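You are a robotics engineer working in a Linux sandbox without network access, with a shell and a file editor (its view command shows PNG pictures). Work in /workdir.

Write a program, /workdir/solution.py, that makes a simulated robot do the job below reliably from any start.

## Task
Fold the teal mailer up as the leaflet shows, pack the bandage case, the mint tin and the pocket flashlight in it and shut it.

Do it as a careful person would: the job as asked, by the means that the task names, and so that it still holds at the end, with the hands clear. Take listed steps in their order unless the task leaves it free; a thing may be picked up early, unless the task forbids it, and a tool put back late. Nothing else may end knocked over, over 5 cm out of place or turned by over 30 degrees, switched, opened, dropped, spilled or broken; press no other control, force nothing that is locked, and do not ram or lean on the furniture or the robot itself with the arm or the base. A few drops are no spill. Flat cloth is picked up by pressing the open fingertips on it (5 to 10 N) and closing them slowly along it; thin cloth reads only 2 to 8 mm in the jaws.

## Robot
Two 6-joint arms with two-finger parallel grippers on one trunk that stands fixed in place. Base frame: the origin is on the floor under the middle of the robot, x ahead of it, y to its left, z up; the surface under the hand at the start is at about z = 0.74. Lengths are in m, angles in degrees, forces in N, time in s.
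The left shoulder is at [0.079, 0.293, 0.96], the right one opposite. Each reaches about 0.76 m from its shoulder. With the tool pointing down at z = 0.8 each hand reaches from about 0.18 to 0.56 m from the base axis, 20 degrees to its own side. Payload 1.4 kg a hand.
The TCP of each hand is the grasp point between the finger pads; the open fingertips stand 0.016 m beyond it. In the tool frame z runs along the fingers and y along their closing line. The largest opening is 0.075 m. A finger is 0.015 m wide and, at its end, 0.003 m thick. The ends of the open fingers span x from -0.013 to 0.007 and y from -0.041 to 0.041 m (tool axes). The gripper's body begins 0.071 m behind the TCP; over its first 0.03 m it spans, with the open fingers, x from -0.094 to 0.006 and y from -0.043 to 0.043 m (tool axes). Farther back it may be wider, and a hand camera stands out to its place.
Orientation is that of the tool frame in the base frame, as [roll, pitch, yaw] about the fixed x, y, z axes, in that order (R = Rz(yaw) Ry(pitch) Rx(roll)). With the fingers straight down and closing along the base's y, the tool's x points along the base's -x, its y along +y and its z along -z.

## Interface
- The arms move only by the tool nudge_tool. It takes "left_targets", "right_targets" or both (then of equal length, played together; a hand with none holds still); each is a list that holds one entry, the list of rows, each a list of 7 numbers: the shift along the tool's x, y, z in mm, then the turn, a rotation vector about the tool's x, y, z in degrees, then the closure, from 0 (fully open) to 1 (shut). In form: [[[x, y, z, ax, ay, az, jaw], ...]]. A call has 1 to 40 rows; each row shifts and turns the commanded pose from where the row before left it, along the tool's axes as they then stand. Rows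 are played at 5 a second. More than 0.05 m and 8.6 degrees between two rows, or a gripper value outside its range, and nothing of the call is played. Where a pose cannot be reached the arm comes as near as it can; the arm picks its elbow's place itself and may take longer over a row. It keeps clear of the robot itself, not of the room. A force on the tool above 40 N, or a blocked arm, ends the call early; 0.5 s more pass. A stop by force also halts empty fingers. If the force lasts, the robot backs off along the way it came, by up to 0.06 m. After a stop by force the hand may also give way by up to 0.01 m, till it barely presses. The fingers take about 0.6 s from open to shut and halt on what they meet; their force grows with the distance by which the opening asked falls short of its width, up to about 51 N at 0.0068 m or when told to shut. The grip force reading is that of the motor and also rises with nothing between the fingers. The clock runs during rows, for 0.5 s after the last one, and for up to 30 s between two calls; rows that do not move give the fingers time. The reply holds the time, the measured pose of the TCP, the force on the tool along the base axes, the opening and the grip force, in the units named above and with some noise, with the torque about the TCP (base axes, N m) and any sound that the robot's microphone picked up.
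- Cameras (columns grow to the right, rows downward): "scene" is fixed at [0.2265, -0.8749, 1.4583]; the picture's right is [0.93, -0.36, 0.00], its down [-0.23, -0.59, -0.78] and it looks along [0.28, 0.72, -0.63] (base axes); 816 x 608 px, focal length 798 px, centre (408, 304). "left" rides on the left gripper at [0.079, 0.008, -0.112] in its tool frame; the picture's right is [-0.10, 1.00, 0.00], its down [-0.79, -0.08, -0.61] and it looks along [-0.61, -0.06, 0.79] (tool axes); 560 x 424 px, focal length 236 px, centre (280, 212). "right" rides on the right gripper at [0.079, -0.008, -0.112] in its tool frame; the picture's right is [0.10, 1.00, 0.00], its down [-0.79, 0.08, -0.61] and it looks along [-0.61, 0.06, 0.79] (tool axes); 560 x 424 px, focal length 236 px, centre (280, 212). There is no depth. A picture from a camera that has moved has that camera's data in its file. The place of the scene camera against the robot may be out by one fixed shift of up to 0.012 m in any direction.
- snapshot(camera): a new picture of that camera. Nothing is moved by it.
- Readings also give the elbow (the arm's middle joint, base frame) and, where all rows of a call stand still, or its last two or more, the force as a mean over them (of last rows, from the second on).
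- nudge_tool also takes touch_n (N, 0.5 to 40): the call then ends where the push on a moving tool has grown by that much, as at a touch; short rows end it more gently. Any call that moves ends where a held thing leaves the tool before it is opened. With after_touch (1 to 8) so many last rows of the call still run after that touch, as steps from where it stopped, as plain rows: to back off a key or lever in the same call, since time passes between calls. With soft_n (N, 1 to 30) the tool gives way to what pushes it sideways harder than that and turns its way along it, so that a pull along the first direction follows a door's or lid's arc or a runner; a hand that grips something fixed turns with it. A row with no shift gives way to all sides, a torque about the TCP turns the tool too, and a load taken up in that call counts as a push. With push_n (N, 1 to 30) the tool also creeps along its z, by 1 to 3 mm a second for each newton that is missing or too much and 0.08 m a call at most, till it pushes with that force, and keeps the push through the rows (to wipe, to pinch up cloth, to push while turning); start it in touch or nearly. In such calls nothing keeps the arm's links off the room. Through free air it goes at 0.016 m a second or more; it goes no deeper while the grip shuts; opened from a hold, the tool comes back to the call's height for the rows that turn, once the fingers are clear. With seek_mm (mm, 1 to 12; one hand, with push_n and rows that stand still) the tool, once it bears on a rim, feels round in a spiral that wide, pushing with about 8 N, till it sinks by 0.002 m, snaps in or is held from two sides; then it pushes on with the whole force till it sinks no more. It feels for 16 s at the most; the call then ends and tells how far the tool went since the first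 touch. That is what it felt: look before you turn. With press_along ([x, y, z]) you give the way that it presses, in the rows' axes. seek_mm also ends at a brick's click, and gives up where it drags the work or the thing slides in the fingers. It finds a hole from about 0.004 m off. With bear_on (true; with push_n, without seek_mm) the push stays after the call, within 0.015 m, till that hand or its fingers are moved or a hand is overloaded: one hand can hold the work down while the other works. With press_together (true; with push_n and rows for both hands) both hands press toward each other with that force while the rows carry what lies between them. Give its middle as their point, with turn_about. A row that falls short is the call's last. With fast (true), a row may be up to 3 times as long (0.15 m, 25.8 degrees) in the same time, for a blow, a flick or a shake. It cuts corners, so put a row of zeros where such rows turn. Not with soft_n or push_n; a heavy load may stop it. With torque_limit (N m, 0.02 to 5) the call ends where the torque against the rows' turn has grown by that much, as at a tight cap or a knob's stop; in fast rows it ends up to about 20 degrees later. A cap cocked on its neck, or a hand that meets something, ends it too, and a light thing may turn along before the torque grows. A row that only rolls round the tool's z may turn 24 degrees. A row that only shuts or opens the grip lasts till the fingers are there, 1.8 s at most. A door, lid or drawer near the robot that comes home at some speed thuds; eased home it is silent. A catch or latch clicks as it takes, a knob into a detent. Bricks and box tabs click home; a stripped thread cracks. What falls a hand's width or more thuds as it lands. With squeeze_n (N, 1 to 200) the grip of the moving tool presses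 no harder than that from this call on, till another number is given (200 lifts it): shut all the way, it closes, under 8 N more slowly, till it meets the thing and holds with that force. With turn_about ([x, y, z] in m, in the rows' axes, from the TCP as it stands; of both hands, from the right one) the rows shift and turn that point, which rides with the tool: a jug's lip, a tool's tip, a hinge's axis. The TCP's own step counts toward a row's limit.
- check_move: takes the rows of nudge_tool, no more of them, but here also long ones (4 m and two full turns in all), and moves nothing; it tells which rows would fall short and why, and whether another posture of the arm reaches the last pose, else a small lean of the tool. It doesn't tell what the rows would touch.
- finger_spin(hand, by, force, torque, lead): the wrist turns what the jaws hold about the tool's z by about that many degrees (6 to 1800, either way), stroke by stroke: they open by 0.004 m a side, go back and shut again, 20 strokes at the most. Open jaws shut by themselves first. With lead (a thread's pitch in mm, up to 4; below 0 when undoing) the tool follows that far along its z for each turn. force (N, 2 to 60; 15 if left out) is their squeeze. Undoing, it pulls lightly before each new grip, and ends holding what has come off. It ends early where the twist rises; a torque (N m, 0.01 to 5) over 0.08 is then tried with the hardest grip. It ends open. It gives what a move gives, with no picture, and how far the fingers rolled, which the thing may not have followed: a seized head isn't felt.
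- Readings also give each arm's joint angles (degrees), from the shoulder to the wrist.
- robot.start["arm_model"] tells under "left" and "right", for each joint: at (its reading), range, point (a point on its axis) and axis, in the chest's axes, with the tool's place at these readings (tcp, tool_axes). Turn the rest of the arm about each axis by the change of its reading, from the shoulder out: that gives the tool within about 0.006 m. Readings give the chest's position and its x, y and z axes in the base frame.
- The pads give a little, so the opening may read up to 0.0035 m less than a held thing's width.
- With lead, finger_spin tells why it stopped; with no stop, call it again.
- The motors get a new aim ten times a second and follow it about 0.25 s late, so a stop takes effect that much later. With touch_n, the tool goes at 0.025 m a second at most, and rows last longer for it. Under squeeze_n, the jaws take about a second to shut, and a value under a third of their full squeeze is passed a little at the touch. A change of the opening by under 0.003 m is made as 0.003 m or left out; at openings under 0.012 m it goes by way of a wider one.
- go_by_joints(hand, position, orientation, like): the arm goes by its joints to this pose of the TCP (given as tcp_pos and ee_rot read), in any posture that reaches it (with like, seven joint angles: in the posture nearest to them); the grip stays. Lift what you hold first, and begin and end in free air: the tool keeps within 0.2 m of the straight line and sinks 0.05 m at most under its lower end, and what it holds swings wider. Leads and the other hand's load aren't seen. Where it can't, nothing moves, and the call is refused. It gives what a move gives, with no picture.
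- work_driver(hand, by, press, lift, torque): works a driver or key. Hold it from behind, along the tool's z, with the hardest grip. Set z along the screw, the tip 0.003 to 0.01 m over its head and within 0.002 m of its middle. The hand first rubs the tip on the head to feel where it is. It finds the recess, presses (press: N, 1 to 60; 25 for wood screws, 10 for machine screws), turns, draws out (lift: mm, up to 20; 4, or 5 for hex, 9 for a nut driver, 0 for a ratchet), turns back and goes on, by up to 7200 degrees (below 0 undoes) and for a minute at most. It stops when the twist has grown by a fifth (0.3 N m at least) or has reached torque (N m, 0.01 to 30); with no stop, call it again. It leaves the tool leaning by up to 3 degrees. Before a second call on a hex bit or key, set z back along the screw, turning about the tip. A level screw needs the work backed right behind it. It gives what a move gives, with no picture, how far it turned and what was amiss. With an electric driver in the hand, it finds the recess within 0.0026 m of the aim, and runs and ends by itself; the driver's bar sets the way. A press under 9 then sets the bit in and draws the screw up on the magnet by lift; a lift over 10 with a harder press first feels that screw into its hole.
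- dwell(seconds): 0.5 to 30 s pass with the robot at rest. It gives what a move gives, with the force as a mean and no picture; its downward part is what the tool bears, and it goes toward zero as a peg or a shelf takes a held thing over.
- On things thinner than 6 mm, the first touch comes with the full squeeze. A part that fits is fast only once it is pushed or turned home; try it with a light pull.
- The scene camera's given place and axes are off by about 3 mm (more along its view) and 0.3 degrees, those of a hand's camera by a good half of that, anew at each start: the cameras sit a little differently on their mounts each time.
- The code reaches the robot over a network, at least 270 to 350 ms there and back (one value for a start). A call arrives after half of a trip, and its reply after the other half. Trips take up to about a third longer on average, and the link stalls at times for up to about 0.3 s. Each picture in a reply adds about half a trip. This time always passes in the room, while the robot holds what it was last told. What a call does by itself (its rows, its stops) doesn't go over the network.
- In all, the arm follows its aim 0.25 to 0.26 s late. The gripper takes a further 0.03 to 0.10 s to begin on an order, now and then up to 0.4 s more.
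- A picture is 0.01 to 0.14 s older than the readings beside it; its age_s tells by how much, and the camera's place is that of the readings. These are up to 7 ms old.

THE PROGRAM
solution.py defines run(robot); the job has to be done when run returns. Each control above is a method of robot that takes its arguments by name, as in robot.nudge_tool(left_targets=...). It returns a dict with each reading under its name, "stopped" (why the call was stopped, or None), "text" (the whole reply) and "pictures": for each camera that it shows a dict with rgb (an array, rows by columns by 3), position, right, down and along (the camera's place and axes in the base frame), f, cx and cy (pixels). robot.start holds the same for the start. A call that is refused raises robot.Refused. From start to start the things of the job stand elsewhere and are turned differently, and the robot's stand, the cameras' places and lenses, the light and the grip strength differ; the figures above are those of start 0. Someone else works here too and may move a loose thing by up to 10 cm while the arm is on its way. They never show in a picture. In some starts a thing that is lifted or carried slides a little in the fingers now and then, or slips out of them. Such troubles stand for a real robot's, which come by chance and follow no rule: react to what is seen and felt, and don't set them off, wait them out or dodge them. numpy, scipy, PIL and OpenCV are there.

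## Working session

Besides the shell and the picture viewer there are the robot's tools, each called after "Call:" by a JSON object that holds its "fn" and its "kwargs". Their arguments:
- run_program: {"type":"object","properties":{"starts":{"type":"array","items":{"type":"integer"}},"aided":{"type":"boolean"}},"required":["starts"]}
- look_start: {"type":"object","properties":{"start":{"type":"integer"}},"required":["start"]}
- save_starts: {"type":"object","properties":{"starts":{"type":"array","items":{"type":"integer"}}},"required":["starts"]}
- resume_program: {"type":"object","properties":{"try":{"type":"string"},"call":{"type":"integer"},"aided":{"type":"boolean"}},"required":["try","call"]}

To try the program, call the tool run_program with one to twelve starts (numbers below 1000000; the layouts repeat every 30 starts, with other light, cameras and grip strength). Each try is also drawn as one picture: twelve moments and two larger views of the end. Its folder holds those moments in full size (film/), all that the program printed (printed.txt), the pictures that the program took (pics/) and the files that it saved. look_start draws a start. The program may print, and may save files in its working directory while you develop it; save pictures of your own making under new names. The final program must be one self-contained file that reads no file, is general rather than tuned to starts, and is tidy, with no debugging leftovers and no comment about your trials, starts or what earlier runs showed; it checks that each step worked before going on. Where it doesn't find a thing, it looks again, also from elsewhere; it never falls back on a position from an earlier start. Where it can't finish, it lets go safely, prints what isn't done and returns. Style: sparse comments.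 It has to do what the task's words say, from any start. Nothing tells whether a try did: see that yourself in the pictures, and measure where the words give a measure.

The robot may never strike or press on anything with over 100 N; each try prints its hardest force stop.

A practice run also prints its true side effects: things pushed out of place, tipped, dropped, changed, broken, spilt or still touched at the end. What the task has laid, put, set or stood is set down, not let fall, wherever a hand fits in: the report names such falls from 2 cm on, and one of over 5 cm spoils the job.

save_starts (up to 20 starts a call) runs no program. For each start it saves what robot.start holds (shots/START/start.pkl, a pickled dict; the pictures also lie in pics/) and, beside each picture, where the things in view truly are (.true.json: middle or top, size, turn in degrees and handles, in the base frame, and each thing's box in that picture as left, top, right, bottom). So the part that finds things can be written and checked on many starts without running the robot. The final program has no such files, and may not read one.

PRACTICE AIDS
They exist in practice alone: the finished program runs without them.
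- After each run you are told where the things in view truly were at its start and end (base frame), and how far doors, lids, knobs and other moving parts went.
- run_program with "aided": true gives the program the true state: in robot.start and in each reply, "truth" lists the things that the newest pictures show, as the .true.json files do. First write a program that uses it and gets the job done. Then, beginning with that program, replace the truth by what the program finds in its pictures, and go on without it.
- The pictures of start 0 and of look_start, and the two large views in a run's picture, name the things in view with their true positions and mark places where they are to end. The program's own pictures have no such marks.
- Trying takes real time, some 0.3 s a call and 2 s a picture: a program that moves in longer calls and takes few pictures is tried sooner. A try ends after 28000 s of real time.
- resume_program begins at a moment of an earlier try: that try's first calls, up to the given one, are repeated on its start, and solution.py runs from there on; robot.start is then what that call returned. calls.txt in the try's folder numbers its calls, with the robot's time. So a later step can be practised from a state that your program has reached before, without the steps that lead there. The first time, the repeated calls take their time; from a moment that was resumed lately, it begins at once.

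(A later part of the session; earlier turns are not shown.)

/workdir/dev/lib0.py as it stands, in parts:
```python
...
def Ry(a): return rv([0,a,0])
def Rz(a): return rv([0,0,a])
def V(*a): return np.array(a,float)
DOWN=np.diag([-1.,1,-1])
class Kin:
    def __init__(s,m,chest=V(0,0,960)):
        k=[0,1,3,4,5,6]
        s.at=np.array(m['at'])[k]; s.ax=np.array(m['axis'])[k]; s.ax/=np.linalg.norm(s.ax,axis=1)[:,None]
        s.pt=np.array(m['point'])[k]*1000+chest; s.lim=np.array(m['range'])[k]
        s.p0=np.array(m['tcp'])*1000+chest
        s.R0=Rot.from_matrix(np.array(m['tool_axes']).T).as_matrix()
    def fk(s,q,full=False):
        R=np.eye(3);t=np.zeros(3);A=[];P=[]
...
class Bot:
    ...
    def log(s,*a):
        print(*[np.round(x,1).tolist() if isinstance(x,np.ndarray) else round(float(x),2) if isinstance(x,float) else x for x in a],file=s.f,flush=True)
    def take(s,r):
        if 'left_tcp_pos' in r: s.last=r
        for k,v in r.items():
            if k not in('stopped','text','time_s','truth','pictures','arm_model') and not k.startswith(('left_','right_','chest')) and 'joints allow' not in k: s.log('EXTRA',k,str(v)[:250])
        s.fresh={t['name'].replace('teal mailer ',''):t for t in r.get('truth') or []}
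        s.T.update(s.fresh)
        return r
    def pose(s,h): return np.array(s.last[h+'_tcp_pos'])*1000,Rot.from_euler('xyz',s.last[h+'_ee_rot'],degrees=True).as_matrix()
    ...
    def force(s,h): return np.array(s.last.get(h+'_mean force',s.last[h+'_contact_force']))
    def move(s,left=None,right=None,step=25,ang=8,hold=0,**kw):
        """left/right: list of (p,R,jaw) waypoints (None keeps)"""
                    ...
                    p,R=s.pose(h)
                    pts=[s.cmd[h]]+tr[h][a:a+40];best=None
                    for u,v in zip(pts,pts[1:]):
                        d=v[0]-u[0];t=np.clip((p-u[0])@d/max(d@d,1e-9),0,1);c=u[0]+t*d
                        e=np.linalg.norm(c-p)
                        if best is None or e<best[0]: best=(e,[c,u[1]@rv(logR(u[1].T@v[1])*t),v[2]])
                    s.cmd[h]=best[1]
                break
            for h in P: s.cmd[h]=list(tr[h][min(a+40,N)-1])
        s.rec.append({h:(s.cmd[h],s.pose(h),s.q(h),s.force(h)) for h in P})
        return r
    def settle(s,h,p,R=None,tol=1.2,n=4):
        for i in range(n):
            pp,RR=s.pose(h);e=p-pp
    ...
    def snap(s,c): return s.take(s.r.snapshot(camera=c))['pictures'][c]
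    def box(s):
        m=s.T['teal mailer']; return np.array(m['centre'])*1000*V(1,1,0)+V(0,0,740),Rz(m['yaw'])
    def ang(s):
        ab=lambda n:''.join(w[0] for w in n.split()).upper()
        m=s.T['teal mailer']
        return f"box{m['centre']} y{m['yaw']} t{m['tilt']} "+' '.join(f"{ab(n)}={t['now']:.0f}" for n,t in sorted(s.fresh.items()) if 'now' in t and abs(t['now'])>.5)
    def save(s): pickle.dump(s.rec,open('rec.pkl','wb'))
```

View /workdir/tmp/a.png

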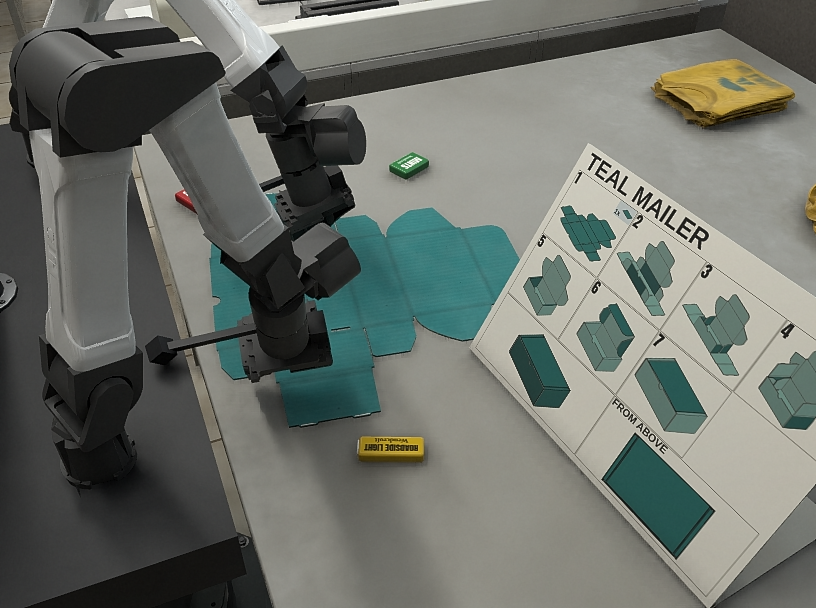

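```bash
cd /workdir
python3 - <<'E'
s=open('dev/lib0.py').read()
s=s.replace("'pictures','arm_model')","'pictures','arm_model','taken')")
s=s.replace("""            for h in P: s.cmd[h]=list(tr[h][min(a+40,N)-1])
""","""            for h in P: s.cmd[h]=list(tr[h][min(a+40,N)-1])
            short=[h for h in P if any(k.startswith(h+' hand out of reach') for k in r)]
            for h in short: s.cmd[h][:2]=s.pose(h)
            if short: break
""")
s=s.replace("class Kin:","""def frame(z,y):
    z=z/np.linalg.norm(z); y=y-z*(y@z); y=y/np.linalg.norm(y); return np.stack([np.cross(y,z),y,z],1)
def tip(p,R,j=1,side=0): return (p-R@V(0,side*(1-j)*37.5,16),R,j)
class Kin:""")
open('dev/lib0.py','w').write(s)
E
cat > solution.py <<'E'
import sys; sys.path.insert(0,'/workdir/dev')
from lib0 import *
def run(robot):
    b=Bot(robot); o,B=b.box()
    W=lambda *p:o+B@V(*p)
    RL=Ry(-15)@DOWN
    b.move(left=[tip(W(-40,0,120),RL),tip(W(-40,0,15),RL)],right=[tip(W(180,-96,120),DOWN)]*2)
    b.move(left=[tip(W(-40,0,-14),RL)],step=5); b.log('hold',b.force('left'),b.pose('left')[0])
    def lift(name,hinge,out,L,tilt,j,side,inset=5,amax=100):
        hinge=V(*hinge);out=V(*out);up=V(0,0,1)
        z=B@(-out*np.sin(np.radians(tilt))-up*np.cos(np.radians(tilt)))
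        R=frame(z,B@(-out))
        P=lambda r,h:tip(W(*(hinge+out*r+up*h)),R,j,side)
        b.move(right=[P(L+15,80),P(L+15,10)])
        b.move(right=[P(L+15,-8)],step=4); b.log(name,'down',b.force('right'),B.T@(b.pose('right')[0]+b.pose('right')[1]@V(0,side*(1-j)*37.5,16)-o))
        b.snap('right')
        for r,h in [(L-inset,-6),(L-inset-3,-2)]+[((L-inset-3)*np.cos(a),(L-inset-3)*np.sin(a)) for a in np.radians([5,10,20,40,60,80,amax])]:
            b.move(right=[P(r,h)],step=5)
            b.log(round(r),round(h),b.force('right'),B.T@(b.pose('right')[0]+b.pose('right')[1]@V(0,side*(1-j)*37.5,16)-o),b.ang())
        b.snap('right');b.snap('scene')
        b.move(right=[P(L*.7,L*.9),P(L+15,100)]);b.log('after',b.ang())
    lift('rfe',(100,-92,0),(1,0,0),58,20,1,0)
    lift('rbe',(100,92,0),(1,0,0),58,35,0,-1)
    lift('riw',(181,0,0),(1,0,0),70,35,0,-1)
    b.snap('scene');b.log(b.ang());b.save()
E
```

```text
(no output)
```

Call:
{"fn": "run_program", "kwargs": {"starts": [0], "aided": true}}

```text
start 0: the program ran to its end; ended at 69 s after 48 calls; force stops 0; side effects: welcome box is still touched; picture: runs/007_start0/film.png
truly, at the start (base frame, m): teal mailer middle [0.404, -0.029, 0.741], turned -96.0 degrees; bandage case middle [0.353, 0.295, 0.748], turned 60.0 degrees; teal mailer inside top [0.408, -0.029, 0.743], turned -96.0 degrees; mint tin middle [0.558, 0.266, 0.748], turned 144.0 degrees; pocket flashlight middle [0.424, -0.342, 0.748], turned -22.0 degrees; teal mailer left front ear middle [0.323, 0.108, 0.741], turned to -0.0 degrees (shut 90.0, open 0.0); teal mailer left wall top middle [0.424, 0.148, 0.741], turned to 0.0 degrees (shut 90.0, open 0.0); teal mailer left inner wall middle [0.428, 0.186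, 0.741], turned to 0.0 degrees (shut 90.0, open 0.0); teal mailer left outer wall middle [0.42, 0.109, 0.741], turned to 0.0 degrees (shut 90.0, open 0.0); teal mailer right front ear middle [0.295, -0.145, 0.741], turned to -0.0 degrees (shut 90.0, open 0.0); teal mailer front wall middle [0.308, -0.018, 0.741], turned to 0.0 degrees (shut 90.0, open 0.0); teal mailer right outer wall middle [0.389, -0.167, 0.741], turned to 0.0 degrees (shut 90.0, open 0.0); teal mailer right wall top middle [0.385, -0.206, 0.741], turned to 0.0 degrees (shut 90.0, open 0.0); teal mailer left back ear middle [0.513, 0.087, 0.741], turned to 0.0 degrees (shut 90.0, open 0.0); teal mailer right inner wall middle [0.38, -0.244, 0.741], turned to 0.0 degrees (shut 90.0, open 0.0); teal mailer right back ear middle [0.485, -0.166, 0.741], turned to 0.0 degrees (shut 90.0, open 0.0)
truly, at the end (base frame, m): teal mailer middle [0.404, -0.029, 0.741], turned -96.0 degrees; bandage case middle [0.353, 0.295, 0.748], turned 60.0 degrees; teal mailer inside top [0.408, -0.029, 0.743], turned -96.0 degrees; mint tin middle [0.558, 0.266, 0.748], turned 144.0 degrees; pocket flashlight middle [0.424, -0.342, 0.748], turned -22.0 degrees; teal mailer front wall middle [0.308, -0.018, 0.742], turned to 0.0 degrees (shut 90.0, open 0.0); teal mailer back wall middle [0.501, -0.04, 0.741], turned to -0.0 degrees (shut 90.0, open 0.0); teal mailer left outer wall middle [0.42, 0.109, 0.741], turned to 0.0 degrees (shut 90.0, open 0.0); teal mailer right inner wall middle [0.38, -0.244, 0.741], turned to -0.0 degrees (shut 90.0, open 0.0); teal mailer left front ear middle [0.324, 0.109, 0.742], turned to -0.0 degrees (shut 90.0, open 0.0); teal mailer left back ear middle [0.514, 0.087, 0.742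], turned to 0.0 degrees (shut 90.0, open 0.0); teal mailer right wall top middle [0.384, -0.206, 0.741], turned to 0.0 degrees (shut 90.0, open 0.0); teal mailer left wall top middle [0.424, 0.148, 0.741], turned to -0.0 degrees (shut 90.0, open 0.0); teal mailer right outer wall middle [0.389, -0.167, 0.741], turned to -0.0 degrees (shut 90.0, open 0.0); teal mailer right front ear middle [0.295, -0.145, 0.742], turned to 0.0 degrees (shut 90.0, open 0.0); teal mailer left inner wall middle [0.429, 0.186, 0.741], turned to 0.0 degrees (shut 90.0, open 0.0)
truly, parts that move: teal mailer left front ear turns from 90 (shut) to 0 (open) degrees: -0 at the start, -0 to -0 on the way, -0 at the end; teal mailer left wall top turns from 90 (shut) to 0 (open) degrees: 0 at the start, 0 to 0 on the way, -0 at the end; teal mailer left inner wall turns from 90 (shut) to 0 (open) degrees: 0 at the start, 0 to 0 on the way, 0 at the end; teal mailer left outer wall turns from 90 (shut) to 0 (open) degrees: 0 at the start, 0 to 0 on the way, 0 at the end; teal mailer right front ear turns from 90 (shut) to 0 (open) degrees: -0 at the start, -0 to -0 on the way, 0 at the end; teal mailer front wall turns from 90 (shut) to 0 (open) degrees: 0 at the start, 0 to 0 on the way, 0 at the end; teal mailer right outer wall turns from 90 (shut) to 0 (open) degrees: 0 at the start, 0 to 0 on the way, -0 at the end; teal mailer right wall top turns from 90 (shut) to 0 (open) degrees: 0 at the start, 0 to 0 on the way, 0 at the end
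```

```bash
cd /workdir; d=$(ls -d runs/* | tail -1); cat $d/log.txt; ls $d/pics | grep png | xargs
```

```text
hold [-0.5, 0.0, 4.4] [407.1, 7.4, 757.9]
rfe down [-1.3, -0.1, 6.2] [172.5, -89.4, -2.0]
53 -6 [-0.5, -10.6, 12.3] [170.1, -90.3, -1.5] box[0.404, -0.029, 0.741] y-96.0 t0 
50 -2 [-0.9, -2.3, 1.8] [156.6, -91.7, 0.2] box[0.404, -0.029, 0.741] y-96.0 t0 
50 4 [0.4, -1.8, -1.0] [156.7, -92.2, 0.1] box[0.404, -0.029, 0.741] y-96.0 t0 
49 9 [0.3, 0.2, -2.2] [154.4, -93.4, 3.5] box[0.404, -0.029, 0.741] y-96.0 t0 
47 17 [0.8, -0.8, -0.4] [151.9, -94.5, 12.0] box[0.404, -0.029, 0.741] y-96.0 t0 
38 32 [0.3, -1.1, -1.2] [143.1, -94.6, 27.4] box[0.404, -0.029, 0.741] y-96.0 t0 
25 43 [-0.3, -0.7, -1.7] [128.8, -94.2, 38.4] box[0.404, -0.029, 0.741] y-96.0 t0 
9 49 [0.2, -0.2, -1.6] [111.3, -95.0, 44.7] box[0.404, -0.029, 0.741] y-96.0 t0 
-9 49 [-1.5, -0.9, 0.0] [92.6, -93.3, 50.9] box[0.404, -0.029, 0.741] y-96.0 t0 
after box[0.404, -0.029, 0.741] y-96.0 t0 
rbe down [-0.3, -0.7, 3.2] [172.1, 95.0, -0.8]
53 -6 [-1.2, -0.1, 0.1] [156.2, 95.3, -0.5] box[0.404, -0.029, 0.741] y-96.0 t0 
50 -2 [-1.2, -1.5, 0.0] [155.6, 95.3, 0.0] box[0.404, -0.029, 0.741] y-96.0 t0 
50 4 [-0.5, -1.1, -0.5] [155.5, 93.0, 0.4] box[0.404, -0.029, 0.741] y-96.0 t0 
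49 9 [-0.9, -1.3, -0.8] [155.8, 90.4, 0.8] box[0.404, -0.029, 0.741] y-96.0 t0 
47 17 [-0.3, -0.5, -0.9] [150.7, 87.5, 6.4] box[0.404, -0.029, 0.741] y-96.0 t0 
38 32 [-0.3, -0.3, -1.8] [142.4, 88.3, 21.8] box[0.404, -0.029, 0.741] y-96.0 t0 
25 43 [-0.1, 1.0, 0.2] [128.7, 88.0, 33.0] box[0.404, -0.029, 0.741] y-96.0 t0 
9 49 [2.3, 0.7, -1.9] [111.3, 87.5, 40.3] box[0.404, -0.029, 0.741] y-96.0 t0 
-9 49 [-1.6, -0.4, -0.2] [94.0, 86.7, 44.8] box[0.404, -0.029, 0.741] y-96.0 t0 
after box[0.404, -0.029, 0.741] y-96.0 t0 
riw down [1.4, 1.2, 3.3] [266.5, 3.5, -0.6]
65 -6 [0.8, -5.1, 4.0] [259.6, 5.1, -0.6] box[0.404, -0.029, 0.741] y-96.0 t0 
62 -2 [1.4, -0.5, 1.3] [248.5, 3.7, -0.4] box[0.404, -0.029, 0.741] y-96.0 t0 
62 5 [1.1, -0.9, -1.1] [248.1, 1.2, 0.1] box[0.404, -0.029, 0.741] y-96.0 t0 
61 11 [2.1, -1.7, -1.2] [248.0, 1.0, 5.3] box[0.404, -0.029, 0.741] y-96.0 t0 
58 21 [0.5, -0.9, -2.5] [244.5, -0.6, 15.7] box[0.404, -0.029, 0.741] y-96.0 t0 
47 40 [-0.5, -1.3, -1.3] [233.6, -3.1, 32.5] box[0.404, -0.029, 0.741] y-96.0 t0 
31 54 [0.3, -0.1, -2.3] [217.0, -2.6, 46.6] box[0.404, -0.029, 0.741] y-96.0 t0 
11 61 [0.3, -0.4, -0.8] [196.9, -5.3, 54.1] box[0.404, -0.029, 0.741] y-96.0 t0 
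-11 61 [1.0, -0.2, -0.2] [174.2, -5.3, 55.0] box[0.404, -0.029, 0.741] y-96.0 t0 
after box[0.404, -0.029, 0.741] y-96.0 t0 
box[0.404, -0.029, 0.741] y-96.0 t0 
000_left.png 000_right.png 000_scene.png 006_right.png 018_right.png 020_scene.png 025_right.png 037_right.png 039_scene.png 044_right.png 056_right.png 057_scene.png 059_scene.png
```

```bash
cd /workdir; cat > tmp/sheet.py <<'E'
import sys,glob,os
from PIL import Image,ImageDraw
# usage: sheet.py [run] cols scale crop(x0,y0,x1,y1 or -) names...
a=sys.argv[1:]
d=sorted(glob.glob('/workdir/runs/*'))[-1]
if a[0].startswith('r'): d=glob.glob('/workdir/runs/%03d_*'%int(a.pop(0)[1:]))[0]
cols=int(a[0]);sc=float(a[1]);crop=None if a[2]=='-' else tuple(map(int,a[2].split(',')))
fs=[]
for n in a[3:]: fs+=sorted(glob.glob(f'{d}/pics/*{n}*.png')) or sorted(glob.glob(f'{d}/{n}*.png'))
ims=[]
for f in fs:
    im=Image.open(f).convert('RGB')
    if crop: im=im.crop(crop)
    im=im.resize((int(im.width*sc),int(im.height*sc)),Image.LANCZOS); ImageDraw.Draw(im).text((3,3),os.path.basename(f),fill=(255,255,0)); ims.append(im)
w=max(i.width for i in ims);h=max(i.height for i in ims)
W=Image.new('RGB',(w*cols,h*((len(ims)+cols-1)//cols)))
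for k,i in enumerate(ims): W.paste(i,(k%cols*w,k//cols*h))
W.save('/workdir/tmp/a.png')
E
python3 tmp/sheet.py 3 2.2 180,120,420,280 006 025 044
```

```text
(no output)
```

View /workdir/tmp/a.png

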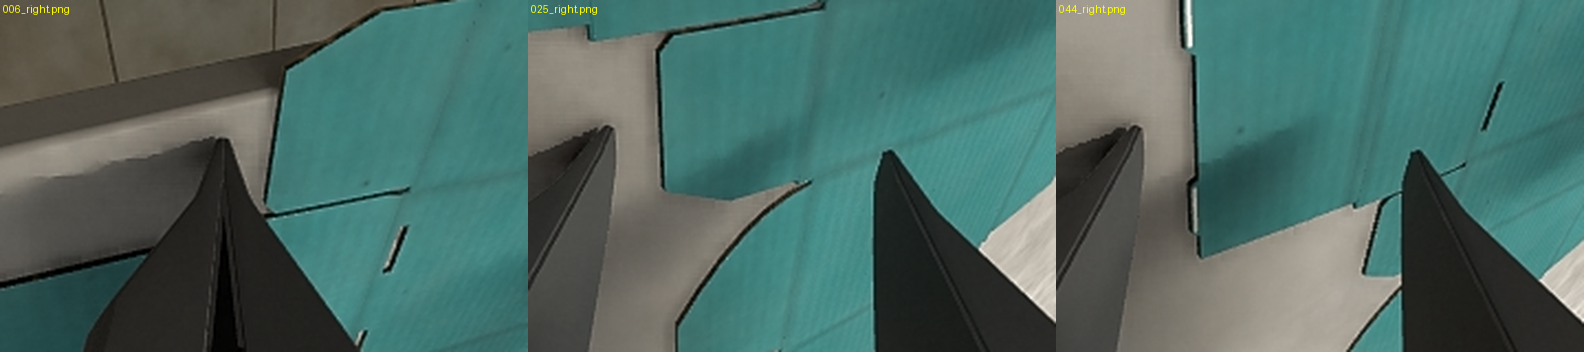

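```bash
cd /workdir; cat > solution.py <<'E'
import sys; sys.path.insert(0,'/workdir/dev')
from lib0 import *
def run(robot):
    b=Bot(robot); o,B=b.box()
    W=lambda *p:o+B@V(*p)
    RL=Ry(-15)@DOWN
    b.move(left=[tip(W(-40,0,120),RL),tip(W(-40,0,15),RL)],right=[tip(W(180,-96,120),DOWN)]*2)
    b.move(left=[tip(W(-40,0,-20),RL)],step=5); b.log('hold',b.force('left'),b.pose('left')[0])
    def lift(name,hinge,out,L,tilt,j,side,inset=16,amax=100):
        hinge=V(*hinge);out=V(*out);up=V(0,0,1)
        z=B@(-out*np.sin(np.radians(tilt))-up*np.cos(np.radians(tilt)))
        R=frame(z,B@(-out))
        P=lambda r,h:tip(W(*(hinge+out*r+up*h)),R,j,side)
        b.move(right=[P(L+15,80),P(L+15,10)])
        b.move(right=[P(L+15,-6)],step=4); b.log(name,'down',b.force('right'),B.T@(b.pose('right')[0]+b.pose('right')[1]@V(0,side*(1-j)*37.5,16)-o))
        for k,(r,h) in enumerate([(L-5,-2),(L-10,-2),(L-inset,-2)]+[((L-inset)*np.cos(a),(L-inset)*np.sin(a)+a*10) for a in np.radians([5,10,15,20,40,60,80,amax])]):
            b.move(right=[P(r,h)],step=4)
            if k in(2,6): b.snap('right')
            b.log(round(r),round(h),b.force('right'),B.T@(b.pose('right')[0]+b.pose('right')[1]@V(0,side*(1-j)*37.5,16)-o),b.ang())
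        b.snap('right');b.snap('scene')
        b.move(right=[P(L*.7,L*.9),P(L+15,100)]);b.log('after',b.ang())
    lift('rfe',(100,-85,0),(1,0,0),58,20,1,0)
    lift('rbe',(100,92,0),(1,0,0),58,35,0,-1)
    lift('riw',(181,0,0),(1,0,0),70,35,0,-1)
    b.snap('scene');b.log(b.ang());b.save()
E
```

```text
(no output)
```

Call:
{"fn": "run_program", "kwargs": {"starts": [0], "aided": true}}

```text
start 0: the program ran to its end; ended at 80 s after 57 calls; force stops 0; side effects: welcome box is still touched; picture: runs/008_start0/film.png
truly, at the start (base frame, m): teal mailer middle [0.404, -0.029, 0.741], turned -96.0 degrees; bandage case middle [0.353, 0.295, 0.748], turned 60.0 degrees; teal mailer inside top [0.408, -0.029, 0.743], turned -96.0 degrees; mint tin middle [0.558, 0.266, 0.748], turned 144.0 degrees; pocket flashlight middle [0.424, -0.342, 0.748], turned -22.0 degrees; teal mailer left front ear middle [0.323, 0.108, 0.741], turned to -0.0 degrees (shut 90.0, open 0.0); teal mailer left wall top middle [0.424, 0.148, 0.741], turned to 0.0 degrees (shut 90.0, open 0.0); teal mailer left inner wall middle [0.428, 0.186, 0.741], turned to 0.0 degrees (shut 90.0, open 0.0); teal mailer left outer wall middle [0.42, 0.109, 0.741], turned to 0.0 degrees (shut 90.0, open 0.0); teal mailer right front ear middle [0.295, -0.145, 0.741], turned to -0.0 degrees (shut 90.0, open 0.0); teal mailer front wall middle [0.308, -0.018, 0.741], turned to 0.0 degrees (shut 90.0, open 0.0); teal mailer right outer wall middle [0.389, -0.167, 0.741], turned to 0.0 degrees (shut 90.0, open 0.0); teal mailer right wall top middle [0.385, -0.206, 0.741], turned to 0.0 degrees (shut 90.0, open 0.0); teal mailer left back ear middle [0.513, 0.087, 0.741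], turned to 0.0 degrees (shut 90.0, open 0.0); teal mailer right inner wall middle [0.38, -0.244, 0.741], turned to 0.0 degrees (shut 90.0, open 0.0); teal mailer right back ear middle [0.485, -0.166, 0.741], turned to 0.0 degrees (shut 90.0, open 0.0)
truly, at the end (base frame, m): teal mailer middle [0.405, -0.029, 0.741], turned -97.0 degrees; bandage case middle [0.353, 0.295, 0.748], turned 60.0 degrees; teal mailer inside top [0.409, -0.029, 0.743], turned -97.0 degrees; mint tin middle [0.558, 0.266, 0.748], turned 144.0 degrees; pocket flashlight middle [0.424, -0.342, 0.748], turned -22.0 degrees; teal mailer front wall middle [0.309, -0.018, 0.741], turned to 0.0 degrees (shut 90.0, open 0.0); teal mailer back wall middle [0.501, -0.04, 0.741], turned to 0.0 degrees (shut 90.0, open 0.0); teal mailer left outer wall middle [0.421, 0.109, 0.741], turned to 0.0 degrees (shut 90.0, open 0.0); teal mailer right inner wall middle [0.38, -0.243, 0.742], turned to -0.0 degrees (shut 90.0, open 0.0); teal mailer left front ear middle [0.324, 0.109, 0.742], turned to 0.0 degrees (shut 90.0, open 0.0); teal mailer left back ear middle [0.514, 0.087, 0.742], turned to 0.0 degrees (shut 90.0, open 0.0); teal mailer right wall top middle [0.384, -0.205, 0.742], turned to -0.0 degrees (shut 90.0, open 0.0); teal mailer left wall top middle [0.425, 0.148, 0.741], turned to -0.0 degrees (shut 90.0, open 0.0); teal mailer right outer wall middle [0.389, -0.167, 0.742], turned to 0.3 degrees (shut 90.0, open 0.0); teal mailer right front ear middle [0.295, -0.144, 0.742], turned to 0.0 degrees (shut 90.0, open 0.0); teal mailer right back ear middle [0.485, -0.167, 0.741], turned to 0.0 degrees (shut 90.0, open 0.0)
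truly, parts that move: teal mailer left front ear turns from 90 (shut) to 0 (open) degrees: -0 at the start, -0 to -0 on the way, 0 at the end; teal mailer left wall top turns from 90 (shut) to 0 (open) degrees: 0 at the start, 0 to 0 on the way, -0 at the end; teal mailer left inner wall turns from 90 (shut) to 0 (open) degrees: 0 at the start, 0 to 0 on the way, -0 at the end; teal mailer left outer wall turns from 90 (shut) to 0 (open) degrees: 0 at the start, 0 to 0 on the way, 0 at the end; teal mailer right front ear turns from 90 (shut) to 0 (open) degrees: -0 at the start, -0 to 0.1 on the way, 0 at the end; teal mailer front wall turns from 90 (shut) to 0 (open) degrees: 0 at the start, 0 to 0 on the way, 0 at the end; teal mailer right outer wall turns from 90 (shut) to 0 (open) degrees: 0 at the start, 0 to 0.3 on the way, 0.3 at the end; teal mailer right wall top turns from 90 (shut) to 0 (open) degrees: 0 at the start, 0 to 0 on the way, -0 at the end
```

```bash
cd /workdir; d=$(ls -d runs/* | tail -1); cat $d/log.txt; ls $d/pics | grep png | xargs
```

```text
hold [-1.1, 1.7, 7.5] [407.4, 7.4, 757.6]
rfe down [-0.7, 0.6, 4.1] [172.7, -82.3, -1.9]
53 -2 [-0.7, -0.9, 2.1] [158.6, -84.1, -1.6] box[0.404, -0.029, 0.741] y-96.0 t0 
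48 -2 [-0.9, -4.3, 3.9] [156.9, -85.1, -1.5] box[0.404, -0.029, 0.741] y-96.0 t0 
42 -2 [-2.0, -6.3, 5.1] [156.4, -85.1, -1.4] box[0.404, -0.029, 0.741] y-96.0 t0 
42 5 [0.0, -4.2, -0.9] [156.3, -85.1, -1.2] box[0.404, -0.029, 0.741] y-96.0 t0 
41 9 [0.5, -2.9, -0.4] [155.9, -90.3, 0.1] box[0.404, -0.029, 0.741] y-97.0 t0 
41 13 [0.1, -1.1, -1.0] [147.3, -87.7, 7.6] box[0.404, -0.029, 0.741] y-97.0 t0 
39 18 [-0.3, -1.1, -1.6] [145.6, -88.1, 12.0] box[0.404, -0.029, 0.741] y-97.0 t0 
32 34 [-0.6, -1.4, -0.5] [136.7, -87.3, 28.1] box[0.404, -0.029, 0.741] y-97.0 t0 
21 47 [0.8, -0.6, -1.1] [125.9, -87.3, 41.2] box[0.404, -0.029, 0.741] y-97.0 t0 
7 55 [-1.2, -0.2, -0.4] [110.6, -87.2, 50.4] box[0.404, -0.029, 0.741] y-97.0 t0 
-7 59 [-0.3, -0.8, -0.4] [94.8, -87.2, 56.7] box[0.404, -0.029, 0.741] y-97.0 t0 
after box[0.404, -0.029, 0.741] y-97.0 t0 
rbe down [-0.5, 1.4, 1.6] [171.7, 95.9, 0.1]
53 -2 [1.5, -1.3, 0.7] [155.8, 93.4, 0.6] box[0.404, -0.029, 0.741] y-97.0 t0 
48 -2 [-0.1, -1.3, 0.1] [155.5, 93.6, 0.3] box[0.404, -0.029, 0.741] y-97.0 t0 
42 -2 [-0.6, -3.7, 1.8] [155.0, 93.4, -0.2] box[0.404, -0.029, 0.741] y-97.0 t0 
42 5 [1.1, -3.2, -0.6] [154.9, 93.2, 0.2] box[0.405, -0.029, 0.741] y-97.0 t0 
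41 9 [-0.5, -1.6, 0.6] [155.0, 91.2, 0.3] box[0.405, -0.029, 0.741] y-97.0 t0 
41 13 [0.5, -1.8, -0.8] [155.0, 88.1, 0.6] box[0.405, -0.029, 0.741] y-97.0 t0 
39 18 [0.1, -1.0, -1.3] [145.5, 86.0, 6.5] box[0.405, -0.029, 0.741] y-97.0 t0 
32 34 [0.1, -0.6, -0.2] [137.8, 88.9, 22.9] box[0.405, -0.029, 0.741] y-97.0 t0 
21 47 [0.4, 0.5, -0.2] [126.7, 88.7, 35.3] box[0.405, -0.029, 0.741] y-97.0 t0 
7 55 [1.0, 0.6, -0.4] [112.3, 88.5, 43.5] box[0.405, -0.029, 0.741] y-97.0 t0 
-7 59 [-0.8, -0.1, -1.5] [96.7, 88.6, 49.5] box[0.405, -0.029, 0.741] y-97.0 t0 
after box[0.405, -0.029, 0.741] y-97.0 t0 
riw down [-0.6, 0.5, 0.9] [266.5, 3.4, -0.5]
65 -2 [0.9, 0.1, 0.0] [251.7, 4.7, -0.3] box[0.405, -0.029, 0.741] y-97.0 t0 
60 -2 [1.8, -3.7, 3.1] [249.4, 5.8, -0.8] box[0.405, -0.029, 0.741] y-97.0 t0 
54 -2 [1.5, -5.3, 3.6] [247.0, 5.6, -0.7] box[0.405, -0.029, 0.741] y-97.0 t0 
54 6 [1.1, -3.7, 0.7] [247.0, 3.6, -0.6] box[0.405, -0.029, 0.741] y-97.0 t0 
53 11 [1.7, -0.7, -0.9] [240.5, 2.8, 4.9] box[0.405, -0.029, 0.741] y-97.0 t0 
52 17 [0.6, -1.2, -1.4] [237.6, 0.7, 10.8] box[0.405, -0.029, 0.741] y-97.0 t0 
51 22 [1.3, -0.4, -1.2] [237.1, -0.1, 16.0] box[0.405, -0.029, 0.741] y-97.0 t0 
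41 42 [-1.3, -0.2, -0.9] [226.7, -3.4, 33.6] box[0.405, -0.029, 0.741] y-97.0 t0 
27 57 [0.1, -0.4, -1.1] [212.9, -3.1, 49.1] box[0.405, -0.029, 0.741] y-97.0 t0 
9 67 [-0.5, -0.9, -1.4] [194.7, -3.1, 59.8] box[0.405, -0.029, 0.741] y-97.0 t0 
-9 71 [-0.5, -0.4, -0.2] [174.7, -5.4, 63.8] box[0.405, -0.029, 0.741] y-97.0 t0 
after box[0.405, -0.029, 0.741] y-97.0 t0 
box[0.405, -0.029, 0.741] y-97.0 t0 
000_left.png 000_right.png 000_scene.png 010_right.png 016_right.png 022_right.png 023_scene.png 032_right.png 038_right.png 044_right.png 045_scene.png 053_right.png 059_right.png 066_right.png 067_scene.png 069_scene.png
```

```bash
cd /workdir; python3 tmp/sheet.py 3 3.3 180,140,340,240 010 032 053
```

```text
(no output)
```

View /workdir/tmp/a.png

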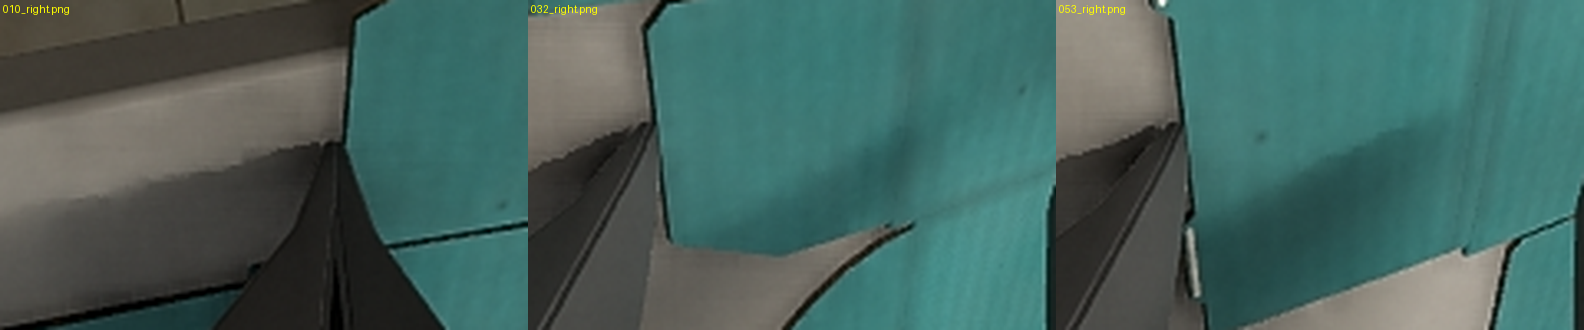

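```bash
cd /workdir; cat > solution.py <<'E'
import sys; sys.path.insert(0,'/workdir/dev')
from lib0 import *
def run(robot):
    b=Bot(robot); o,B=b.box()
    W=lambda *p:o+B@V(*p)
    RL=Ry(-15)@DOWN
    b.move(left=[tip(W(-20,0,120),RL),tip(W(-20,0,15),RL)],right=[tip(W(180,-96,120),DOWN)]*2)
    b.move(left=[tip(W(-20,0,-35),RL)],step=5); b.log('hold',b.force('left'),b.pose('left')[0])
    def lift(name,hinge,out,L,tilt,j,side,inset,roll=0):
        o,B=b.box(); W=lambda *p:o+B@V(*p)
        hinge=V(*hinge);out=V(*out);up=V(0,0,1)
        z=B@(-out*np.sin(np.radians(tilt))-up*np.cos(np.radians(tilt)))
        R=frame(z,B@(-out))@Rz(roll)
        P=lambda r,h:tip(W(*(hinge+out*r+up*h)),R,j,side)
        b.move(right=[P(L+15,80),P(L+12,10)])
        b.move(right=[P(L+12,-6)],step=4); b.snap('right'); b.log('---',name,tilt,j,side,inset,roll)
        for k,(r,h) in enumerate([(L-5,-2),(L-inset,-2),(L-inset,5),(L-inset,9),(L-inset,13),(L-inset,17),(L-inset,25)]):
            b.move(right=[P(r,h)],step=3)
            b.log(round(r),round(h),b.force('right'),(B.T@(b.pose('right')[0]+b.pose('right')[1]@V(0,side*(1-j)*37.5,16)-o)),b.ang()[24:])
        b.move(right=[P(L+15,30),P(L+15,100)]);b.log('after',b.ang())
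    for tilt,j,side,ins,roll in [(8,.5,-1,28,0),(20,.5,-1,28,0),(60,0,-1,28,0),(15,1,0,28,-90),(50,1,0,28,-90)]:
        lift('rbe',(100,88,0),(1,0,0),58,tilt,j,side,ins,roll)
    b.snap('scene');b.log(b.ang());b.save()
E
```

```text
(no output)
```

Call:
{"fn": "run_program", "kwargs": {"starts": [0], "aided": true}}

```text
start 0: the program ran to its end; ended at 95 s after 58 calls; force stops 0; side effects: welcome box is still touched; picture: runs/009_start0/film.png
truly, at the start (base frame, m): teal mailer middle [0.404, -0.029, 0.741], turned -96.0 degrees; bandage case middle [0.353, 0.295, 0.748], turned 60.0 degrees; teal mailer inside top [0.408, -0.029, 0.743], turned -96.0 degrees; mint tin middle [0.558, 0.266, 0.748], turned 144.0 degrees; pocket flashlight middle [0.424, -0.342, 0.748], turned -22.0 degrees; teal mailer left front ear middle [0.323, 0.108, 0.741], turned to -0.0 degrees (shut 90.0, open 0.0); teal mailer left wall top middle [0.424, 0.148, 0.741], turned to 0.0 degrees (shut 90.0, open 0.0); teal mailer left inner wall middle [0.428, 0.186, 0.741], turned to 0.0 degrees (shut 90.0, open 0.0); teal mailer left outer wall middle [0.42, 0.109, 0.741], turned to 0.0 degrees (shut 90.0, open 0.0); teal mailer right front ear middle [0.295, -0.145, 0.741], turned to -0.0 degrees (shut 90.0, open 0.0); teal mailer front wall middle [0.308, -0.018, 0.741], turned to 0.0 degrees (shut 90.0, open 0.0); teal mailer right outer wall middle [0.389, -0.167, 0.741], turned to 0.0 degrees (shut 90.0, open 0.0); teal mailer right wall top middle [0.385, -0.206, 0.741], turned to 0.0 degrees (shut 90.0, open 0.0); teal mailer left back ear middle [0.513, 0.087, 0.741], turned to 0.0 degrees (shut 90.0, open 0.0); teal mailer right inner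 wall middle [0.38, -0.244, 0.741], turned to 0.0 degrees (shut 90.0, open 0.0); teal mailer right back ear middle [0.485, -0.166, 0.741], turned to 0.0 degrees (shut 90.0, open 0.0)
truly, at the end (base frame, m): teal mailer middle [0.411, -0.026, 0.741], turned -92.0 degrees; bandage case middle [0.353, 0.295, 0.748], turned 60.0 degrees; teal mailer inside top [0.415, -0.026, 0.743], turned -92.0 degrees; mint tin middle [0.558, 0.266, 0.748], turned 144.0 degrees; pocket flashlight middle [0.424, -0.342, 0.748], turned -22.0 degrees; teal mailer front wall middle [0.315, -0.023, 0.742], turned to 0.0 degrees (shut 90.0, open 0.0); teal mailer back wall middle [0.509, -0.03, 0.741], turned to -0.0 degrees (shut 90.0, open 0.0); teal mailer right back ear middle [0.502, -0.158, 0.741], turned to 0.0 degrees (shut 90.0, open 0.0); teal mailer right wall top middle [0.404, -0.204, 0.742], turned to -0.0 degrees (shut 90.0, open 0.0); teal mailer right inner wall middle [0.403, -0.242, 0.741], turned to -0.0 degrees (shut 90.0, open 0.0); teal mailer left outer wall middle [0.417, 0.113, 0.742], turned to 0.0 degrees (shut 90.0, open 0.0); teal mailer right outer wall middle [0.406, -0.165, 0.741], turned to 0.0 degrees (shut 90.0, open 0.0); teal mailer left front ear middle [0.321, 0.105, 0.742], turned to 0.0 degrees (shut 90.0, open 0.0); teal mailer left back ear middle [0.512, 0.097, 0.742], turned to 0.0 degrees (shut 90.0, open 0.0); teal mailer right lid wing middle [0.599, -0.152, 0.742], turned to 0.0 degrees (shut 90.0, open 0.0); teal mailer right front ear middle [0.311, -0.15, 0.742], turned to 0.0 degrees (shut 90.0, open 0.0)
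truly, parts that move: teal mailer left front ear turns from 90 (shut) to 0 (open) degrees: -0 at the start, -0 to -0 on the way, 0 at the end; teal mailer left wall top turns from 90 (shut) to 0 (open) degrees: 0 at the start, 0 to 0 on the way, -0 at the end; teal mailer left inner wall turns from 90 (shut) to 0 (open) degrees: 0 at the start, 0 to 0 on the way, 0 at the end; teal mailer left outer wall turns from 90 (shut) to 0 (open) degrees: 0 at the start, 0 to 0 on the way, 0 at the end; teal mailer right front ear turns from 90 (shut) to 0 (open) degrees: -0 at the start, -0 to -0 on the way, 0 at the end; teal mailer front wall turns from 90 (shut) to 0 (open) degrees: 0 at the start, 0 to 0 on the way, 0 at the end; teal mailer right outer wall turns from 90 (shut) to 0 (open) degrees: 0 at the start, 0 to 0 on the way, 0 at the end; teal mailer right wall top turns from 90 (shut) to 0 (open) degrees: 0 at the start, 0 to 0 on the way, -0 at the end
```

```bash
cd /workdir; d=$(ls -d runs/* | tail -1); cat $d/log.txt; ls $d/pics | grep png | xargs
```

```text
hold [-3.5, 3.9, 13.8] [404.5, -12.3, 757.3]
--- rbe 8 0.5 -1 28 0
53 -2 [-3.0, -1.0, 0.4] [156.9, 88.6, 1.4] ] y-96.0 t0 
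30 -2 [-4.4, -5.6, 1.9] [154.9, 88.3, 0.6] ] y-96.0 t0 
30 5 [-2.5, -4.9, -1.1] [154.8, 88.3, 1.8] ] y-96.0 t0 RBE=1
30 9 [0.3, -4.6, -0.2] [154.8, 88.2, 2.8] ] y-96.0 t0 RBE=2
30 13 [-1.5, -4.6, -1.3] [154.8, 88.2, 4.3] ] y-96.0 t0 RBE=3
30 17 [-0.1, -4.4, -0.4] [154.8, 88.3, 6.0] ] y-96.0 t0 RBE=4
30 25 [-0.1, 0.5, -1.8] [141.3, 83.7, 14.1] ] y-96.0 t0 
after box[0.404, -0.029, 0.741] y-96.0 t0 
--- rbe 20 0.5 -1 28 0
53 -2 [-3.4, -1.1, 0.9] [157.1, 87.0, 0.5] ] y-96.0 t0 
30 -2 [-3.0, -4.3, 1.7] [154.6, 87.8, -0.5] ] y-96.0 t0 
30 5 [-1.6, -4.5, -0.1] [154.5, 87.8, -0.0] ] y-96.0 t0 
30 9 [-1.2, -4.2, -0.1] [154.5, 87.8, 0.5] ] y-96.0 t0 
30 13 [-0.1, -4.6, -0.6] [154.7, 87.7, 1.9] ] y-96.0 t0 RBE=1
30 17 [-0.2, -4.8, -1.2] [154.4, 87.9, 2.9] ] y-96.0 t0 RBE=3
30 25 [-0.3, -4.6, -2.2] [153.6, 87.8, 10.6] ] y-96.0 t0 RBE=10
after box[0.404, -0.029, 0.741] y-96.0 t0 
--- rbe 60 0 -1 28 0
53 -2 [1.9, -1.8, 2.0] [163.4, 92.1, -0.4] ] y-96.0 t0 
30 -2 [2.5, -5.9, 2.5] [144.9, 98.0, -0.6] ] y-92.0 t0 
30 5 [1.6, -5.6, 0.5] [144.8, 96.5, -0.0] ] y-92.0 t0 
30 9 [2.9, -5.1, -0.1] [145.0, 95.5, 0.1] ] y-92.0 t0 
30 13 [3.4, -4.0, -0.9] [144.0, 93.0, 2.1] ] y-92.0 t0 
30 17 [1.5, 0.6, -0.4] [135.2, 87.1, 7.5] ] y-92.0 t0 
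30 25 [1.0, -1.0, -0.7] [134.8, 86.8, 14.6] ] y-92.0 t0 
after box[0.411, -0.026, 0.741] y-92.0 t0 
--- rbe 15 1 0 28 -90
53 -2 [-0.6, -0.1, 0.8] [156.9, 88.4, 0.8] ] y-92.0 t0 
30 -2 [-3.7, -2.2, 1.3] [137.6, 88.4, 3.1] ] y-92.0 t0 
30 5 [-1.6, -1.5, -0.3] [135.7, 88.5, 4.3] ] y-92.0 t0 
30 9 [-0.6, -0.6, -0.6] [135.3, 87.1, 5.0] ] y-92.0 t0 
30 13 [-1.0, -0.7, -1.1] [135.7, 85.0, 5.8] ] y-92.0 t0 
30 17 [-0.9, -0.1, -1.5] [135.8, 84.1, 7.4] ] y-92.0 t0 
30 25 [0.0, 0.2, -0.9] [136.1, 83.8, 14.4] ] y-92.0 t0 
after box[0.411, -0.026, 0.741] y-92.0 t0 
--- rbe 50 1 0 28 -90
53 -2 [2.5, -1.4, 3.2] [154.7, 92.8, 3.0] ] y-92.0 t0 
30 -2 [1.2, -7.0, 4.9] [150.6, 95.0, 3.2] ] y-92.0 t0 
30 5 [2.5, -6.7, 2.7] [150.8, 95.0, 3.4] ] y-92.0 t0 
30 9 [2.8, -5.2, -0.2] [150.7, 94.9, 3.5] ] y-92.0 t0 
30 13 [2.8, -5.1, 0.4] [150.7, 95.0, 3.6] ] y-92.0 t0 
30 17 [1.4, -0.3, -1.9] [137.9, 90.8, 8.3] ] y-92.0 t0 
30 25 [1.1, -0.6, -0.9] [136.3, 88.5, 16.1] ] y-92.0 t0 
after box[0.411, -0.026, 0.741] y-92.0 t0 
box[0.411, -0.026, 0.741] y-92.0 t0 
000_left.png 000_right.png 000_scene.png 006_right.png 020_right.png 034_right.png 049_right.png 063_right.png 074_scene.png
```

```bash
cd /workdir
cat > solution.py <<'E'
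import sys; sys.path.insert(0,'/workdir/dev')
from lib0 import *
def run(robot):
    b=Bot(robot); o,B=b.box()
    W=lambda *p:o+B@V(*p)
    RL=Ry(-15)@DOWN
    b.move(left=[tip(W(-20,0,120),RL),tip(W(-20,0,15),RL)],right=[tip(W(180,-96,120),DOWN)]*2)
    b.move(left=[tip(W(-20,0,-35),RL)],step=5); b.log('hold',b.force('left'),b.pose('left')[0])
    def lift(name,hinge,out,L,tilt,j,side,inset,seq):
        o,B=b.box(); W=lambda *p:o+B@V(*p)
        hinge=V(*hinge);out=V(*out);up=V(0,0,1)
        z=B@(-out*np.sin(np.radians(tilt))-up*np.cos(np.radians(tilt)))
        R=frame(z,B@(-out))
        P=lambda r,h,j=j:tip(W(*(hinge+out*r+up*h)),R,j,side)
        lg=lambda *a:b.log(*a,b.force('right'),(B.T@(b.pose('right')[0]+b.pose('right')[1]@V(0,side*(1-j)*37.5,16)-o)),b.ang()[24:])
        b.move(right=[P(L+15,80),P(L+12,10)])
        b.move(right=[P(L+12,-6)],step=4); b.snap('right'); b.log('---',name,tilt,j,side,inset)
        b.move(right=[P(L-5,-4),P(L-inset,-4),P(L-inset,25)],step=5); lg('lift')
        for s in seq:
            b.move(right=[P(*x) for x in s],step=8); lg(s[-1])
        b.snap('right');b.snap('scene')
        b.move(right=[P(L+15,50),P(L+15,100)]);b.log('after',b.ang())
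    lift('rbe',(100,88,0),(1,0,0),58,15,0,-1,28,[[(20,32)],[(15,32)],[(60,30)],[(0,35)],[(60,30)],[(-20,35)],[(60,30)],[(-40,35)],[(60,30)],[(60,30)]])
    b.r.dwell(seconds=20);b.snap('right');b.log(b.ang())
    lift('riw',(181,0,0),(1,0,0),70,15,0,-1,28,[[(35,32)],[(20,38)],[(0,40)],[(-20,45)],[(70,45)]])
    b.snap('scene');b.log(b.ang());b.save()
E
```

```text
(no output)
```

Call:
{"fn": "run_program", "kwargs": {"starts": [0], "aided": true}}

```text
start 0: the program ran to its end; ended at 82 s after 34 calls; force stops 0; side effects: welcome box is still touched; picture: runs/010_start0/film.png
truly, at the start (base frame, m): teal mailer middle [0.404, -0.029, 0.741], turned -96.0 degrees; bandage case middle [0.353, 0.295, 0.748], turned 60.0 degrees; teal mailer inside top [0.408, -0.029, 0.743], turned -96.0 degrees; mint tin middle [0.558, 0.266, 0.748], turned 144.0 degrees; pocket flashlight middle [0.424, -0.342, 0.748], turned -22.0 degrees; teal mailer left front ear middle [0.323, 0.108, 0.741], turned to -0.0 degrees (shut 90.0, open 0.0); teal mailer left wall top middle [0.424, 0.148, 0.741], turned to 0.0 degrees (shut 90.0, open 0.0); teal mailer left inner wall middle [0.428, 0.186, 0.741], turned to 0.0 degrees (shut 90.0, open 0.0); teal mailer left outer wall middle [0.42, 0.109, 0.741], turned to 0.0 degrees (shut 90.0, open 0.0); teal mailer right front ear middle [0.295, -0.145, 0.741], turned to -0.0 degrees (shut 90.0, open 0.0); teal mailer front wall middle [0.308, -0.018, 0.741], turned to 0.0 degrees (shut 90.0, open 0.0); teal mailer right outer wall middle [0.389, -0.167, 0.741], turned to 0.0 degrees (shut 90.0, open 0.0); teal mailer right wall top middle [0.385, -0.206, 0.741], turned to 0.0 degrees (shut 90.0,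 open 0.0); teal mailer left back ear middle [0.513, 0.087, 0.741], turned to 0.0 degrees (shut 90.0, open 0.0); teal mailer right inner wall middle [0.38, -0.244, 0.741], turned to 0.0 degrees (shut 90.0, open 0.0); teal mailer right back ear middle [0.485, -0.166, 0.741], turned to 0.0 degrees (shut 90.0, open 0.0)
truly, at the end (base frame, m): teal mailer middle [0.411, -0.016, 0.741], turned -98.0 degrees; bandage case middle [0.353, 0.295, 0.748], turned 60.0 degrees; teal mailer inside top [0.415, -0.016, 0.743], turned -98.0 degrees; mint tin middle [0.558, 0.266, 0.748], turned 144.0 degrees; pocket flashlight middle [0.424, -0.342, 0.748], turned -22.0 degrees; teal mailer front wall middle [0.315, -0.002, 0.742], turned to 0.0 degrees (shut 90.0, open 0.0); teal mailer back wall middle [0.507, -0.03, 0.741], turned to -0.0 degrees (shut 90.0, open 0.0); teal mailer right inner wall middle [0.379, -0.229, 0.746], turned to 8.4 degrees (shut 90.0, open 0.0); teal mailer right wall top middle [0.385, -0.192, 0.742], turned to -1.0 degrees (shut 90.0, open 0.0); teal mailer left outer wall middle [0.431, 0.122, 0.742], turned to 0.0 degrees (shut 90.0, open 0.0); teal mailer right outer wall middle [0.39, -0.153, 0.742], turned to 0.1 degrees (shut 90.0, open 0.0); teal mailer left front ear middle [0.335, 0.124, 0.742], turned to 0.0 degrees (shut 90.0, open 0.0); teal mailer right front ear middle [0.297, -0.128, 0.742], turned to 0.0 degrees (shut 90.0, open 0.0); teal mailer left back ear middle [0.524, 0.096, 0.742], turned to 0.0 degrees (shut 90.0, open 0.0); teal mailer right back ear middle [0.487, -0.156, 0.744], turned to 6.1 degrees (shut 90.0, open 0.0); teal mailer left wall top middle [0.437, 0.16, 0.742], turned to -0.0 degrees (shut 90.0, open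 0.0)
truly, parts that move: teal mailer left front ear turns from 90 (shut) to 0 (open) degrees: -0 at the start, -0 to -0 on the way, 0 at the end; teal mailer left wall top turns from 90 (shut) to 0 (open) degrees: 0 at the start, 0 to 0 on the way, -0 at the end; teal mailer left inner wall turns from 90 (shut) to 0 (open) degrees: 0 at the start, 0 to 0 on the way, 0 at the end; teal mailer left outer wall turns from 90 (shut) to 0 (open) degrees: 0 at the start, 0 to 0 on the way, 0 at the end; teal mailer right front ear turns from 90 (shut) to 0 (open) degrees: -0 at the start, -0 to -0 on the way, 0 at the end; teal mailer front wall turns from 90 (shut) to 0 (open) degrees: 0 at the start, 0 to 0 on the way, 0 at the end; teal mailer right outer wall turns from 90 (shut) to 0 (open) degrees: 0 at the start, 0 to 3.3 on the way, 0.1 at the end; teal mailer right wall top turns from 90 (shut) to 0 (open) degrees: 0 at the start, -1 to 14.3 on the way, -1 at the end
```

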